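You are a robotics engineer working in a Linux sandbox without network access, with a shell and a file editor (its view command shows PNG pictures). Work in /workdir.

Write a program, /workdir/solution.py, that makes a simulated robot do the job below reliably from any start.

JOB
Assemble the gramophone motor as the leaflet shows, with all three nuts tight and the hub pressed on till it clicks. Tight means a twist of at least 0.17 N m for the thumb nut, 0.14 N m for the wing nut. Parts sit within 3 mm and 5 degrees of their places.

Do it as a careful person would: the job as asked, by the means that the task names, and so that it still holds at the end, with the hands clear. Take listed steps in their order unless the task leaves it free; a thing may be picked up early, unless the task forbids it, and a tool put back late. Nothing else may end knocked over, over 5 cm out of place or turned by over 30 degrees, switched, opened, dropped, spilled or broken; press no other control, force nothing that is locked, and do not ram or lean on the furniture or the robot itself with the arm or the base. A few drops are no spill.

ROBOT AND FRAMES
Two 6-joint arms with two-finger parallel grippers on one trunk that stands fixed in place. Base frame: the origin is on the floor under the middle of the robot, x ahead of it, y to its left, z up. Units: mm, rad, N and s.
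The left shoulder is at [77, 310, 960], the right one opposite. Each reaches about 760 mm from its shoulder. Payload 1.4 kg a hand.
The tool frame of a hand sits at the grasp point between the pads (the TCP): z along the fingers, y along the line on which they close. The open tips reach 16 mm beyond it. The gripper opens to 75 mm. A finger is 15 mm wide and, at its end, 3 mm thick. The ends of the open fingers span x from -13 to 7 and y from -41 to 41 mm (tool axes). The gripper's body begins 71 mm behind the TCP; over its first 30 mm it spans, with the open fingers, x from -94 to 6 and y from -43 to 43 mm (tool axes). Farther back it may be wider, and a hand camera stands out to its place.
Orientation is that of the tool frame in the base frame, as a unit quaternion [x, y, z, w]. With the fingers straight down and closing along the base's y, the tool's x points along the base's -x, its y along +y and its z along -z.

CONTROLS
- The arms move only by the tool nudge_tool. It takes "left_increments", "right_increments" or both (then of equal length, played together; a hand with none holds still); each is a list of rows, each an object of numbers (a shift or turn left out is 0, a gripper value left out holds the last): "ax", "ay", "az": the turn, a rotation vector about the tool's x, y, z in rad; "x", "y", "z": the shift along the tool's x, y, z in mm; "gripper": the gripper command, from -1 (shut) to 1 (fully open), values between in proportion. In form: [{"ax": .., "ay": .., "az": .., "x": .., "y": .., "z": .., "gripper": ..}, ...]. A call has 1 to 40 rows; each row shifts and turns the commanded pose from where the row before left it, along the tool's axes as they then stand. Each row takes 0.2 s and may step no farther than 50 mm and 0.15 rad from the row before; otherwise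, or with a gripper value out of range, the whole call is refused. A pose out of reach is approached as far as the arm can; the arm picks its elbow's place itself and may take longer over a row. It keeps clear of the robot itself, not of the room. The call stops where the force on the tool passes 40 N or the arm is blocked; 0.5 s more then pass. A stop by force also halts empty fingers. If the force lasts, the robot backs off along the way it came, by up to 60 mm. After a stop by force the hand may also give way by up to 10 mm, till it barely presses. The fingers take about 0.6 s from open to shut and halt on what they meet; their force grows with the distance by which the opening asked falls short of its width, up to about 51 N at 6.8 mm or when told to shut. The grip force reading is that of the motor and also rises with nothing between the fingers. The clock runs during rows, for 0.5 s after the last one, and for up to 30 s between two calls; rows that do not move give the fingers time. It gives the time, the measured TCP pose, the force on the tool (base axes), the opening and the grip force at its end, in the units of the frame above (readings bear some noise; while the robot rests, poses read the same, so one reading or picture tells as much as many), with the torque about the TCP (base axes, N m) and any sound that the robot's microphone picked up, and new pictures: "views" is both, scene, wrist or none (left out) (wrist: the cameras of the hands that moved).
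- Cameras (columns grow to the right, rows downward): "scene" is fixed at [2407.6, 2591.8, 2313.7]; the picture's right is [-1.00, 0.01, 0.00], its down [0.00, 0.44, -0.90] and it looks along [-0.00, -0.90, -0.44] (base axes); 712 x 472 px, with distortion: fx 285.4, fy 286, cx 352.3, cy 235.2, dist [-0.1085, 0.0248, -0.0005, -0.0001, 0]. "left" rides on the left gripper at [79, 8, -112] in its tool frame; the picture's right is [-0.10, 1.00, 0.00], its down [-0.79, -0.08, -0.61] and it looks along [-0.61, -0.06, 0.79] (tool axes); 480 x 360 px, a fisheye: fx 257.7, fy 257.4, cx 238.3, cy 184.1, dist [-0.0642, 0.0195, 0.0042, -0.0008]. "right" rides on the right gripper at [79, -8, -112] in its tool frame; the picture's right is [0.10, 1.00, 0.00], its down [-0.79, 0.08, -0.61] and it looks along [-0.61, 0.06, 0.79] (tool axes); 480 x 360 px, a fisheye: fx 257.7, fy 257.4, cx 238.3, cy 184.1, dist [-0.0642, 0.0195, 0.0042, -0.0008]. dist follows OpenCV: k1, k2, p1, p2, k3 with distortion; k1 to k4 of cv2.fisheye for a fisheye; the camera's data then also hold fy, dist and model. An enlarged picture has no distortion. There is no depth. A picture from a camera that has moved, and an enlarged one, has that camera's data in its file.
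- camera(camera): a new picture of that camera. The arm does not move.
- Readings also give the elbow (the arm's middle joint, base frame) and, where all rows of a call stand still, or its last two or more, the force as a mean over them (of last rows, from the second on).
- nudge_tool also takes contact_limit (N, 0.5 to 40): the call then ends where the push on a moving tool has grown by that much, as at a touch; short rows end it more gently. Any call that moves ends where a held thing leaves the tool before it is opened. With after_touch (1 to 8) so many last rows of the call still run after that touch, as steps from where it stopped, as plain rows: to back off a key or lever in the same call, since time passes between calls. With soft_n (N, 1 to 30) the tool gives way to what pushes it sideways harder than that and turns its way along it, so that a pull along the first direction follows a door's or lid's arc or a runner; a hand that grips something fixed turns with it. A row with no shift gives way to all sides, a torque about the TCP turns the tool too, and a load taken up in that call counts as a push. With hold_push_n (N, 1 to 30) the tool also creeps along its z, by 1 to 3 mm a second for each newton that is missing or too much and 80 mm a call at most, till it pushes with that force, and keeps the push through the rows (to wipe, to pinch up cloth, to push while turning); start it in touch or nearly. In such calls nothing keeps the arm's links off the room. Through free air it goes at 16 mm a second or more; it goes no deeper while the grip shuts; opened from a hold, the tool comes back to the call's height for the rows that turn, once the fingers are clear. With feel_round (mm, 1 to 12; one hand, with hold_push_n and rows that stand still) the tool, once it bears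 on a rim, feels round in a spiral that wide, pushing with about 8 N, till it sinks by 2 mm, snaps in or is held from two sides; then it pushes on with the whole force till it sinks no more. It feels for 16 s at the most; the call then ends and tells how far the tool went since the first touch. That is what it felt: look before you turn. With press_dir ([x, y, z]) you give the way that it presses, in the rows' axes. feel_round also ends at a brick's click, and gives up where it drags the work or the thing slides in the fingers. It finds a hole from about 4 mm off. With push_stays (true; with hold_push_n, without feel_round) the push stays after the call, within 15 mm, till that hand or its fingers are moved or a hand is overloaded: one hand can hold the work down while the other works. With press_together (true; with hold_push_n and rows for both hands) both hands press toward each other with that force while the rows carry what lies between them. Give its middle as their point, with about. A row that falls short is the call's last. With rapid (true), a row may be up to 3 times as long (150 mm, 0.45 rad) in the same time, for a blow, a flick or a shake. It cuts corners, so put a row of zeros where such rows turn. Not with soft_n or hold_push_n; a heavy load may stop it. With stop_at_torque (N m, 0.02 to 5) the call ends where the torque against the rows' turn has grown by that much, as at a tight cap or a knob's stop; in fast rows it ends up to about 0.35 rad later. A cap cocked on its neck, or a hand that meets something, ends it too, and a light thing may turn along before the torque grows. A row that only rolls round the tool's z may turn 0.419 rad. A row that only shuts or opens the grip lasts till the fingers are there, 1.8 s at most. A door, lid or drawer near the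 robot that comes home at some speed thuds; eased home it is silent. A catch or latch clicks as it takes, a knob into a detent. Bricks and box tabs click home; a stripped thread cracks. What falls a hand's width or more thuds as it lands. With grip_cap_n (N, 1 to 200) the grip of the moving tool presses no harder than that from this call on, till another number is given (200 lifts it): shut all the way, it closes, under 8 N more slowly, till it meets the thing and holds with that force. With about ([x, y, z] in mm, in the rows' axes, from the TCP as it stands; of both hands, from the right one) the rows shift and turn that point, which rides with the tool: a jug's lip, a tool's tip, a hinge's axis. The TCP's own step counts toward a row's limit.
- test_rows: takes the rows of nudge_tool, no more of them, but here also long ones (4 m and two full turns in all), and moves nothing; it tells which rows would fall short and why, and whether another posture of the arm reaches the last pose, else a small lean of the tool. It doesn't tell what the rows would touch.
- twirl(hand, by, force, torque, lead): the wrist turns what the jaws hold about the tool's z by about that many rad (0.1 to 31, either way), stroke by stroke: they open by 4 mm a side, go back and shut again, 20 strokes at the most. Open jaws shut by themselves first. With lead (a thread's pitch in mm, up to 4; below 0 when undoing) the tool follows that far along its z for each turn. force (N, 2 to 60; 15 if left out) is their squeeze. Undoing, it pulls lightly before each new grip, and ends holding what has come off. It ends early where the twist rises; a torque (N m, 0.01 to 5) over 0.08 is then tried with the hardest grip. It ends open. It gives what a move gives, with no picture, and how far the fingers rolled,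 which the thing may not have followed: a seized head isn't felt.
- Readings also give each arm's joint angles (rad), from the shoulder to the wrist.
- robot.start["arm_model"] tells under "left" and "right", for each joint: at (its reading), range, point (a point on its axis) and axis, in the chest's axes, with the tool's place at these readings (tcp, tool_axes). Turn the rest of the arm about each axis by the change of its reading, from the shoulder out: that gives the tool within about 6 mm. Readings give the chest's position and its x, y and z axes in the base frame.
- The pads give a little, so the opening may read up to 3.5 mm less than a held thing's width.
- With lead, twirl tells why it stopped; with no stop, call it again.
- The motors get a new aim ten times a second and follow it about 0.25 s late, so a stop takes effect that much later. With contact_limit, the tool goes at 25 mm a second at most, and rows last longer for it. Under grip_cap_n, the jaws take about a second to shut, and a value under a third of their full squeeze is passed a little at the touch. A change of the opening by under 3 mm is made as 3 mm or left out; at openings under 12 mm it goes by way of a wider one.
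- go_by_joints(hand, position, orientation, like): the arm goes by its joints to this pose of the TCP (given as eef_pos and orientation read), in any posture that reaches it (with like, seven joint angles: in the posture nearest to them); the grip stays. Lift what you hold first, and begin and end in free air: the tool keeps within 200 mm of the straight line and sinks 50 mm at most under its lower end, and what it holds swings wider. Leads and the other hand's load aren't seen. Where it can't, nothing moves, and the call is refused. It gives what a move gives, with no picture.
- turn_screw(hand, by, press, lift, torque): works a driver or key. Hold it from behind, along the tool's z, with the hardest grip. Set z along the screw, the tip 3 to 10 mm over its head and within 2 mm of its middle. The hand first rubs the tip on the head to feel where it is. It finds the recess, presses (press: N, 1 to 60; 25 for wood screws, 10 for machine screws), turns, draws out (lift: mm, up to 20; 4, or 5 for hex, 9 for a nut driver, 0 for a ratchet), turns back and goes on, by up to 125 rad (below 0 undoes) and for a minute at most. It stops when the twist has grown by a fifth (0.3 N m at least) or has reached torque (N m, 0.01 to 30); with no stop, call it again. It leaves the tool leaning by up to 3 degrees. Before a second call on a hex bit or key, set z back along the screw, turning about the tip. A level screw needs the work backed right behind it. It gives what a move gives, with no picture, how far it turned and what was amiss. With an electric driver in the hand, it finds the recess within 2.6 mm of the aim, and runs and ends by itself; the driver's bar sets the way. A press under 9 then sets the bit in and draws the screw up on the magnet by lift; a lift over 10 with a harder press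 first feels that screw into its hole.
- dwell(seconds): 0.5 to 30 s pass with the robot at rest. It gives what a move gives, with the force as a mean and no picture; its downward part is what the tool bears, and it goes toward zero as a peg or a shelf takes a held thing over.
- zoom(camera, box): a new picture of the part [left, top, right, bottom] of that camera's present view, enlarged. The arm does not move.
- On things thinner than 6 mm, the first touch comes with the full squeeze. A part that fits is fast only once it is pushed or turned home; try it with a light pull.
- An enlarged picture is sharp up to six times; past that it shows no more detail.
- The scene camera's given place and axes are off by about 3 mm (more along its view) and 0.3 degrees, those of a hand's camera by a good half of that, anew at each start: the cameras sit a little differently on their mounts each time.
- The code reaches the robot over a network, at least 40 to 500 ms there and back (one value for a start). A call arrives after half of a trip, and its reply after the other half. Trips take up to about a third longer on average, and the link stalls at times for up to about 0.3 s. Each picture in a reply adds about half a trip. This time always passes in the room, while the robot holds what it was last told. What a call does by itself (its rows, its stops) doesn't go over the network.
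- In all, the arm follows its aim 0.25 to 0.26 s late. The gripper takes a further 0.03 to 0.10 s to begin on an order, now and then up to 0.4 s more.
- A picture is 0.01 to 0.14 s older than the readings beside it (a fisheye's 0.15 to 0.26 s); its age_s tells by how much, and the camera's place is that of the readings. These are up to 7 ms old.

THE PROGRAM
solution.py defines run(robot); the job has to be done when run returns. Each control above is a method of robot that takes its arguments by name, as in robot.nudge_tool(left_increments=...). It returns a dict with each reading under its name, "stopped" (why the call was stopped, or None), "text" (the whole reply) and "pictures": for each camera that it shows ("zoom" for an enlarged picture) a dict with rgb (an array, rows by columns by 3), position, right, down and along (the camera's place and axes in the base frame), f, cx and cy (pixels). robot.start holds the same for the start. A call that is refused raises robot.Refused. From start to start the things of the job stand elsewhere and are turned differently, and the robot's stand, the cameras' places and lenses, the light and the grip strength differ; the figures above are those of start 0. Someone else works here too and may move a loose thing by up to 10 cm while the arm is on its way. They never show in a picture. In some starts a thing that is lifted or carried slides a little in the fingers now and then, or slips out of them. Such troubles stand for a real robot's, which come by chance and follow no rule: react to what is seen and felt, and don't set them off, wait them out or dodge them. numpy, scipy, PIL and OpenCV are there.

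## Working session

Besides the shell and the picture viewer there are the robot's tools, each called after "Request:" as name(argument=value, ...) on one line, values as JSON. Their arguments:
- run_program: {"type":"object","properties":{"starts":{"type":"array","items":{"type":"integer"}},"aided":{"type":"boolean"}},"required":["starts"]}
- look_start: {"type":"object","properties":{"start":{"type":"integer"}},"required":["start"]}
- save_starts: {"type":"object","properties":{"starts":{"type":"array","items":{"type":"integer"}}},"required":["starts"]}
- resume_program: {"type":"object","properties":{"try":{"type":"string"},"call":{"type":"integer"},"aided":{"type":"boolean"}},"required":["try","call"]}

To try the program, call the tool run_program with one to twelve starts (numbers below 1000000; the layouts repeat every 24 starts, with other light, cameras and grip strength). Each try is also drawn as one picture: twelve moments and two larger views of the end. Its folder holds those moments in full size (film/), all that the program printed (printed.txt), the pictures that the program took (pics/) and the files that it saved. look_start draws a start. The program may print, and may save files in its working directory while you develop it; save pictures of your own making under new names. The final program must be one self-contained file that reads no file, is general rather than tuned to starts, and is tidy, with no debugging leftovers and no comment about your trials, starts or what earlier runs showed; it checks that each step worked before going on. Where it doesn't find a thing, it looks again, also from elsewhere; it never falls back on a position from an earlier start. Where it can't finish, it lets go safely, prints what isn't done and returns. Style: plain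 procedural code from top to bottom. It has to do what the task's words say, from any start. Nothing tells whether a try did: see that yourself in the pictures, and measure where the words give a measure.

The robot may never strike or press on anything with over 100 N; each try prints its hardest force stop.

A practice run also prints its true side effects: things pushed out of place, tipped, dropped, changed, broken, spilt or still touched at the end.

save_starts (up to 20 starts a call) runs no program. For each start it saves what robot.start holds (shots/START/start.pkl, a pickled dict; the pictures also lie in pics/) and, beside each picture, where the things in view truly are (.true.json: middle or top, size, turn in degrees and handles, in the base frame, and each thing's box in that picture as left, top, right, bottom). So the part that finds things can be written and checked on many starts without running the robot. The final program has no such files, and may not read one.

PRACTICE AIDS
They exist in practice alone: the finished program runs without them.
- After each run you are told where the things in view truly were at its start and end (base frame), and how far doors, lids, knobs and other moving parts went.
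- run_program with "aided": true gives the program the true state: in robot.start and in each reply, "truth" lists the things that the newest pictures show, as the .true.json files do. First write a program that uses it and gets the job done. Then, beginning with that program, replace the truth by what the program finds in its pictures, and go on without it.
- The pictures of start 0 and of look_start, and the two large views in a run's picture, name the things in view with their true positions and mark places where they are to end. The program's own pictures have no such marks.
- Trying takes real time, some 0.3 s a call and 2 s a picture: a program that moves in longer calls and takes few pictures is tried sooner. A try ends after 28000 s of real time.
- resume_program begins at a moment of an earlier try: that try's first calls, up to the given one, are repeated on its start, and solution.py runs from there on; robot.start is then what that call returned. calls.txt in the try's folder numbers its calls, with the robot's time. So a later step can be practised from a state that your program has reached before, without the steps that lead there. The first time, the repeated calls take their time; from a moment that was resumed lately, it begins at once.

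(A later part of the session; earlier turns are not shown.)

View /workdir/tmp/a.png

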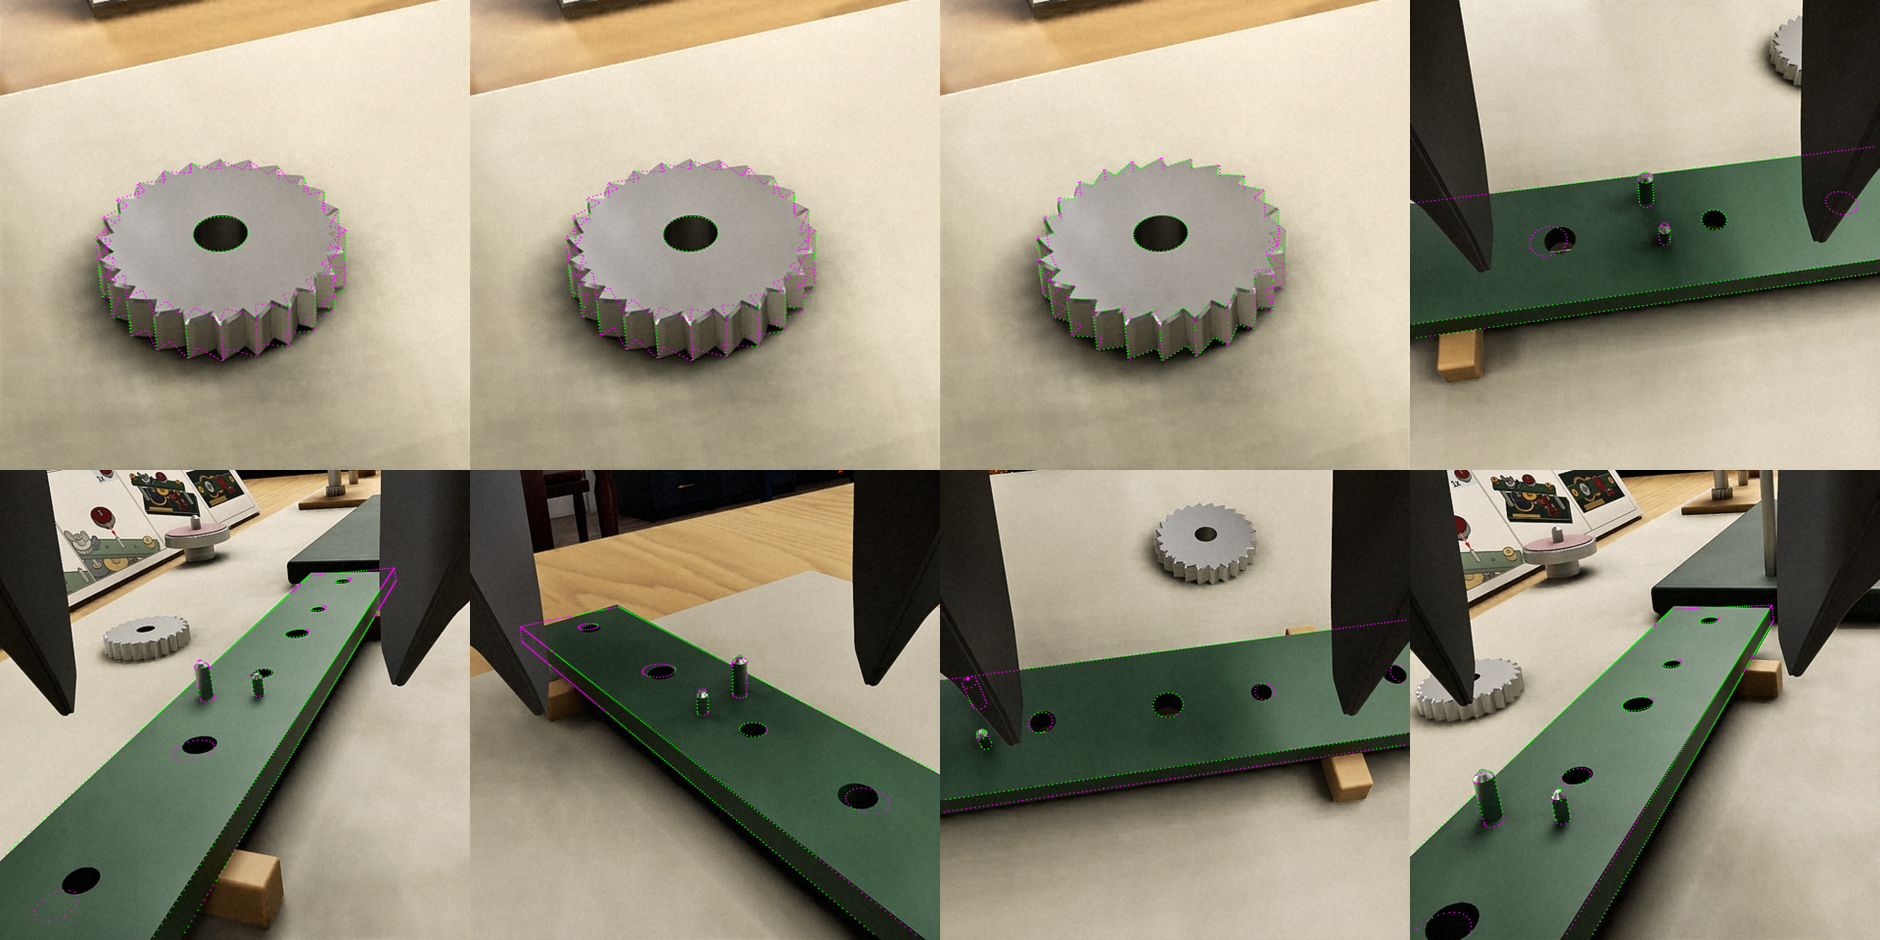

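View /workdir/tmp/b.png

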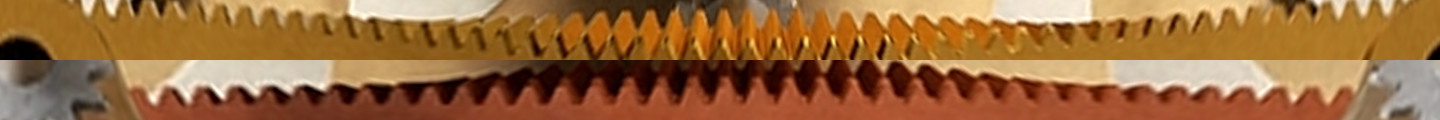

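```bash
cd /workdir; ls; ls src tmp runs; wc -l src/*.py tmp/*.py
```

```text
pics
runs
shots
solution.py
src
start0
tmp
runs:
002_start1
004_start1
005_start1
006_start1
007_start1
008_start18
008_start9

src:
base0.py
eng0.py
exp1.py
exp2.py
exp3.py

tmp:
a.png
b.png
bedfit.pkl
bp.py
cal7.pkl
g1.py
g2.py
g3.py
g4.py
g5.py
geo.py
k1.py
k2.py
k3.py
k4.py
k5.py
kin.pkl
lay.py
logm.py
mont.py
parts.pkl
pegfit.pkl
sheet.py
sheet0.png
sheet1.png
   95 src/base0.py
  149 src/eng0.py
   21 src/exp1.py
   28 src/exp2.py
   28 src/exp3.py
   16 tmp/bp.py
   19 tmp/g1.py
    9 tmp/g2.py
   25 tmp/g3.py
   27 tmp/g4.py
   12 tmp/g5.py
  137 tmp/geo.py
   13 tmp/k1.py
   32 tmp/k2.py
   29 tmp/k3.py
   16 tmp/k4.py
   10 tmp/k5.py
    8 tmp/lay.py
   13 tmp/logm.py
   11 tmp/mont.py
   12 tmp/sheet.py
  710 total
```

```bash
cd /workdir; cat src/base0.py; cat src/eng0.py
```

```text
import numpy as np, cv2, pickle, time
from scipy.spatial.transform import Rotation as Rot

SIDE = {'left': 1.0, 'right': -1.0}
WRIST = np.array([-44.0, 0.0, -166.3])
LO = np.array([-2.583, -1.536, 0.035, -1.536, 0.035, -2.059])
HI = np.array([3.019, 2.059, 3.054, 1.536, 3.107, 2.059])
UP = np.array([0, 0, 1.0])

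def unit(v):
    v = np.asarray(v, float); return v / np.linalg.norm(v)
def rot(v):
    return cv2.Rodrigues(np.asarray(v, float))[0]
def rotvec(R):
    return Rot.from_matrix(R).as_rotvec()
def pose(R=np.eye(3), p=(0, 0, 0)):
    T = np.eye(4); T[:3, :3] = R; T[:3, 3] = p; return T
def inv(T):
    return pose(T[:3, :3].T, -T[:3, :3].T @ T[:3, 3])
def apply(T, P):
    return np.asarray(P, float) @ T[:3, :3].T + T[:3, 3]
def down(yaw=0.0, tilt=0.0):
    """fingers down, heading yaw (camera behind), fingers leaning forward by tilt"""
    return rot([0, 0, yaw]) @ rot([0, -tilt, 0]) @ np.diag([-1.0, 1, -1])

def fk(hand, q):
    s = SIDE[hand]
    Rz = rot([0, 0, -s * q[0]])
    a, b, c = q[1], q[1] + q[2] - 0.2401, q[1] + q[2] + q[3]
    w = np.array([20 + 264 * np.sin(a) + 252.2 * np.sin(b) + 74 * np.sin(c), 0, 264 * np.cos(a) + 252.2 * np.cos(b) + 74 * np.cos(c)])
    R = Rz @ rot([0, c, 0]) @ rot([-s * (q[4] - np.pi / 2), 0, 0]) @ rot([0, 0, -s * q[5]])
    return pose(R, Rz @ w + [60, 300 * s, 960] - R @ WRIST)

def ik(hand, T):
    s = SIDE[hand]
    w = apply(T, WRIST) - [60, 300 * s, 960]
    psi = np.arctan2(w[1], w[0])
    R = rot([0, 0, -psi]) @ T[:3, :3]
    c = np.arctan2(R[0, 2], R[2, 2]) % (2 * np.pi)
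    yaw = np.arcsin(np.clip(-R[1, 2], -1, 1))
    roll = np.arctan2(R[1, 0], R[1, 1])
    r, z = np.hypot(w[0], w[1]) - 20 - 74 * np.sin(c), w[2] - 74 * np.cos(c)
    k = (r * r + z * z - 264 ** 2 - 252.2 ** 2) / (2 * 264 * 252.2)
    if abs(k) > 1: return None
    e = np.arccos(k)
    a = np.arctan2(r, z) - np.arctan2(252.2 * np.sin(e), 264 + 252.2 * np.cos(e))
    return np.array([-s * psi, a, e + 0.2401, c - a - e - 0.2401, np.pi / 2 - s * yaw, -s * roll])

def slack(hand, T):
    q = ik(hand, T)
    return -1 if q is None else min((q - LO).min(), (HI - q).min(), q[2] - 0.24)

def read_pose(r, hand):
    return pose(Rot.from_quat(r[hand + '_orientation']).as_matrix(), r[hand + '_eef_pos'])
def cam_pose(p):
    R = np.array([p['right'], p['down'], p['along']], float).T
    u, _, vt = np.linalg.svd(R)
    return pose(u @ vt, p['position'])
def rows_to(A, B, step=30.0, turn=0.12):
    d = B[:3, 3] - A[:3, 3]; w = rotvec(A[:3, :3].T @ B[:3, :3])
    n = max(1, int(np.ceil(max(np.linalg.norm(d) / step, np.linalg.norm(w) / turn))))
    rows = []
    for i in range(n):
        t = (A[:3, :3] @ rot(w * i / n)).T @ d / n
        rows.append(dict(x=float(t[0]), y=float(t[1]), z=float(t[2]), ax=float(w[0] / n), ay=float(w[1] / n), az=float(w[2] / n)))
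    return rows
def fisheye(P):
    P = np.atleast_2d(P)
    r = np.hypot(P[:, 0], P[:, 1]) + 1e-9; t = np.arctan2(r, P[:, 2])
    d = t * (1 - 0.0642 * t ** 2 + 0.0195 * t ** 4 + 0.0042 * t ** 6 - 0.0008 * t ** 8)
    return np.c_[238.3 + 257.7 * d * P[:, 0] / r, 184.1 + 257.4 * d * P[:, 1] / r]

G = {}
def setup(robot):
    G['robot'] = robot; G['r'] = robot.start; G['log'] = []
    G['C'] = {'left': pose(np.array([[-.0995, .995, 0], [-.789, -.079, -.609], [-.606, -.0606, .793]]).T, [79, 8, -112]),
              'right': pose(np.array([[.0995, .995, 0], [-.789, .079, -.609], [-.606, .0606, .793]]).T, [79, -8, -112])}
def now(hand): return read_pose(G['r'], hand)
def move(hand, T, grip=None, step=30.0, **kw):
    rows = rows_to(now(hand), T, step)
    if grip is not None: rows[0]['gripper'] = grip
    for i in range(0, len(rows), 40):
        G['r'] = G['robot'].nudge_tool(**{hand + '_increments': rows[i:i + 40]}, **kw)
        if G['r']['stopped']: print('STOP', G['r']['stopped']); break
    return G['r']
def zoom(hand, box=None, at=None, size=120, tag=''):
    if box is None:
        u, v = fisheye(apply(inv(now(hand) @ G['C'][hand]), at))[0]
        u = np.clip(u, size / 2, 480 - size / 2); v = np.clip(v, size / 2, 360 - size / 2)
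        box = [u - size / 2, v - size / 2, u + size / 2, v + size / 2]
    p = G['robot'].zoom(camera=hand, box=[int(round(b)) for b in box])['pictures']['zoom']
    G['log'].append(dict(tag=tag, hand=hand, pic=p, r={k: v for k, v in G['r'].items() if k not in ('pictures', 'text')}, box=box))
    return p
def save(name='log.pkl'):
    pickle.dump(G['log'], open(name, 'wb'))
from scipy.spatial import ConvexHull

def shape():
    return dict(rods=[], hulls=[], rings=[], lines=[], limbs=[])
def add_rod(m, x, y, r, z0, z1, top=True, foot=True, limb=True, rtop=None):
    m['rods'].append((x, y, min(r, rtop or r), z0, z1))
    if limb: m['limbs'].append((x, y, r, rtop or r, z0, z1))
    if top: m['rings'].append((x, y, z1, rtop or r))
    if foot: m['rings'].append((x, y, z0, r))
def add_ring(m, x, y, z, r): m['rings'].append((x, y, z, r))
def add_loop(m, pts):
    pts = np.asarray(pts, float)
    m['lines'] += list(zip(pts, np.roll(pts, -1, 0)))
def add_prism(m, base, rise, edges=True, uprights=True):
    base = np.asarray(base, float); top = base + rise
    m['hulls'].append(np.unique(np.round(ConvexHull(np.vstack([base, top])).equations, 5), axis=0))
    if edges:
        add_loop(m, base); add_loop(m, top)
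        if uprights: m['lines'] += list(zip(base, top))
def rect(x0, x1, y0, y1, z):
    return [(x0, y0, z), (x1, y0, z), (x1, y1, z), (x0, y1, z)]

def outline(m, eye, step, counts=None):
    P, D, cn = [], [], []
    def count(length):
        n = max(2, int(length / step)) if counts is None else counts[len(cn)]
        cn.append(n); return n
    for x, y, z, r in m['rings']:
        n = count(max(2 * np.pi * r, 8 * step)); a = (np.arange(n) + 0.5) * 2 * np.pi / n
        P.append(np.c_[x + r * np.cos(a), y + r * np.sin(a), np.full(n, z)]); D.append(np.c_[-np.sin(a), np.cos(a), np.zeros(n)])
    lines = list(m['lines'])
    for x, y, r0, r1, z0, z1 in m['limbs']:
        d = np.hypot(eye[0] - x, eye[1] - y); k = (r0 + (r1 - r0) * (eye[2] - z0) / (z1 - z0)) / max(d, 1e-6)
        if abs(k) < 0.98 or counts is not None or True:
            for s in (1, -1):
                a = np.arctan2(eye[1] - y, eye[0] - x) + s * np.arccos(np.clip(k, -0.98, 0.98))
                c = np.array([np.cos(a), np.sin(a)])
                lines.append((np.r_[(x, y) + r0 * c, z0], np.r_[(x, y) + r1 * c, z1]))
    for a, b in lines:
        L = np.linalg.norm(b - a); n = count(L); t = (np.arange(n)[:, None] + 0.5) / n
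        P.append(a + t * (b - a)); D.append(np.tile((b - a) / L, (n, 1)))
    return np.vstack(P), np.vstack(D), cn

def hidden(m, eye, P, inset=0.25):
    """which of the points P are hidden from eye by the solid m (all in m's frame)"""
    V = eye - P; out = np.zeros(len(P), bool)
    if m['rods']:
        x, y, r, z0, z1 = np.array(m['rods']).T
        px, py = P[:, :1] - x, P[:, 1:2] - y
        a = (V[:, :2] ** 2).sum(1)[:, None] + 1e-9; b = px * V[:, :1] + py * V[:, 1:2]
        disc = b * b - a * (px * px + py * py - (r - inset) ** 2); root = np.sqrt(np.maximum(disc, 0))
        vz = V[:, 2:] + 1e-9; ta, tb = (z0 + inset / 2 - P[:, 2:]) / vz, (z1 - inset / 2 - P[:, 2:]) / vz
        lo = np.maximum(np.maximum((-b - root) / a, np.minimum(ta, tb)), 0)
        hi = np.minimum(np.minimum((-b + root) / a, np.maximum(ta, tb)), 1)
        out |= ((disc > 0) & (lo < hi)).any(1)
    for E in m['hulls']:
        f = P @ E[:, :3].T + E[:, 3] + inset; g = V @ E[:, :3].T + 1e-9; t = -f / g
        out |= np.maximum(np.where(g < 0, t, 0).max(1), 0) < np.minimum(np.where(g > 0, t, 1).min(1), 1)
    return out

def prepare(pic, blur=1.0):
    img = cv2.GaussianBlur(pic['rgb'].astype(np.float32), (0, 0), blur)
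    gx, gy = (cv2.Sobel(img, -1, dx, 1 - dx, scale=0.125) for dx in (1, 0))
    noise = np.median(np.sqrt((gx * gx + gy * gy).sum(2)))
    return dict(rgb=pic['rgb'], img=img, gx=gx, gy=gy, noise=noise, f=pic['f'], c=np.array([pic['cx'], pic['cy']]), T=cam_pose(pic))
def project(view, Q):
    return view['f'] * Q[:, :2] / Q[:, 2:] + view['c']
def normals(Q, E):
    t = E[:, :2] * Q[:, 2:] - Q[:, :2] * E[:, 2:]
    n = np.c_[-t[:, 1], t[:, 0]]
    return n / (np.linalg.norm(n, axis=1)[:, None] + 1e-9)
def profiles(view, uv, n, reach):
    """edge strength 0..1 and raw gradient along each normal"""
    s = np.arange(-reach - 1, reach + 2)
    t = np.c_[-n[:, 1], n[:, 0]]
    gx = gy = 0
    for k in (-1.5, 0, 1.5):
        g = (uv[:, None] + s[None, :, None] * n[:, None] + k * t[:, None]).astype(np.float32)
        gx = gx + cv2.remap(view['gx'], g, None, cv2.INTER_LINEAR) / 3; gy = gy + cv2.remap(view['gy'], g, None, cv2.INTER_LINEAR) / 3
    gn = ((gx * n[:, None, :1] + gy * n[:, None, 1:]) ** 2).sum(2); al = (gx * gx + gy * gy).sum(2) + 1e-6
    mag = np.sqrt(gn)
    a, b, c = mag[:, :-2], mag[:, 1:-1], mag[:, 2:]
    peak = (b > a) & (b >= c)
    off = s[1:-1] + 0.5 * (a - c) / np.minimum(a - 2 * b + c, -1e-6) * peak
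    k = 1.5 + 2.5 * view['noise']
    return off, peak * (b * b / (b * b + k * k)) * (gn / al)[:, 1:-1] ** 4
def visible(view, m, T, others=(), px=4.0):
    """T: camera<-model"""
    eye = inv(T)[:3, 3]
    P, D, cn = outline(m, eye, px * max(T[2, 3], 90) / view['f'])
    Q = apply(T, P); ok = Q[:, 2] > 20
    uv = project(view, np.where(ok[:, None], Q, 1)); h, w = view['rgb'].shape[:2]
    ok &= (uv > 3).all(1) & (uv[:, 0] < w - 4) & (uv[:, 1] < h - 4)
    for mm, TT in [(m, T)] + list(others):
        Ti = inv(TT); i = np.flatnonzero(ok)
        ok[i] = ~hidden(mm, Ti[:3, 3], apply(Ti, Q[i]))
    return P, D, ok, cn
def twist(x):
    return pose(rot(x[3:]), x[:3])
def match(view, Q, E, sigma):
    uv, n = project(view, Q), normals(Q, E)
    off, w = profiles(view, uv, n, int(np.ceil(2.5 * sigma)))
    w = w * np.exp(-0.5 * (off / sigma) ** 2); j = w.argmax(1); i = np.arange(len(j))
    return uv, n, off[i, j], w[i, j]
def refine(view, m, T, others=(), sigmas=(6, 4, 3, 2, 1.5, 1, 1), prior=(20, 0.2)):
    T0 = T
    for sg in sigmas:
        P, D, ok, _ = visible(view, m, T, others)
        if ok.sum() < 8: return T, 0
        P, D = P[ok], D[ok]
        Q, E = apply(T, P), D @ T[:3, :3].T
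        uv, n, r, w = match(view, Q, E, sg)
        g = view['f'] / Q[:, 2:] * np.c_[n, -(n * Q[:, :2]).sum(1) / Q[:, 2]] @ T[:3, :3]
        J = np.c_[g, np.cross(P, g)]
        W = np.diag(np.repeat(1 / np.array(prior) ** 2, 3)); d = inv(T) @ T0
        x = np.linalg.solve(J.T @ (J * w[:, None]) / sg ** 2 + W, J.T @ (w * r) / sg ** 2 + W @ np.r_[d[:3, 3], rotvec(d[:3, :3])])
        T = T @ twist(x)
    return T, w.mean()
def edge_maps(view, spread):
    key = ('maps', spread)
    if key not in view:
        al = (view['gx'] ** 2 + view['gy'] ** 2).sum(2) + 1e-6; k = 1.5 + 2.5 * view['noise']; maps = []
        for a in np.arange(12) * np.pi / 12:
            gn = ((view['gx'] * np.float32(np.cos(a)) + view['gy'] * np.float32(np.sin(a))) ** 2).sum(2)
            s = gn / (gn + 4 * k * k) * (gn / al) ** 4
            if spread: s = cv2.dilate(s, cv2.getStructuringElement(cv2.MORPH_ELLIPSE, (2 * spread + 1,) * 2))
            maps.append(cv2.GaussianBlur(s, (0, 0), 0.6 * spread + 0.5))
        view[key] = np.array(maps)
    return view[key]
def slide(view, m, T, reach, others=(), spread=2):
    """best image shift of the model within reach pixels"""
    P, D, ok, _ = visible(view, m, T, others, px=6)
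    if ok.sum() < 8: return T, 0
    Q = apply(T, P[ok]); uv = np.round(project(view, Q)).astype(int); n = normals(Q, D[ok] @ T[:3, :3].T)
    k = np.round(np.arctan2(n[:, 1], n[:, 0]) / np.pi * 12).astype(int) % 12
    M = np.pad(edge_maps(view, spread), ((0, 0), (reach, reach), (reach, reach)))
    S = sum(M[a, v:v + 2 * reach + 1, u:u + 2 * reach + 1] for (u, v), a in zip(uv, k)) / len(k)
    v, u = np.unravel_index(S.argmax(), S.shape)
    c = Q.mean(0); a = unit(c); b = unit(c / c[2] + [(u - reach) / view['f'], (v - reach) / view['f'], 0])
    return pose(rot(np.cross(a, b))) @ T, S.max()
def draw(view, items, others=(), k=2):
    im = cv2.resize(view['rgb'][:, :, ::-1].copy(), None, fx=k, fy=k, interpolation=cv2.INTER_CUBIC)
    for i, (m, T) in enumerate(items):
        P, D, ok, _ = visible(view, m, T, [o for j, o in enumerate(items) if j != i] + list(others))
        if not ok.any(): continue
        uv, n, r, w = match(view, apply(T, P[ok]), D[ok] @ T[:3, :3].T, 1.0)
        for p, ww in zip(uv, w):
            cv2.circle(im, tuple(np.round(((p + 0.5) * k - 0.5) * 8).astype(int)), 7, (0, 255, 0) if ww > 0.3 else (255, 0, 255), -1, cv2.LINE_AA, 3)
    return im
```

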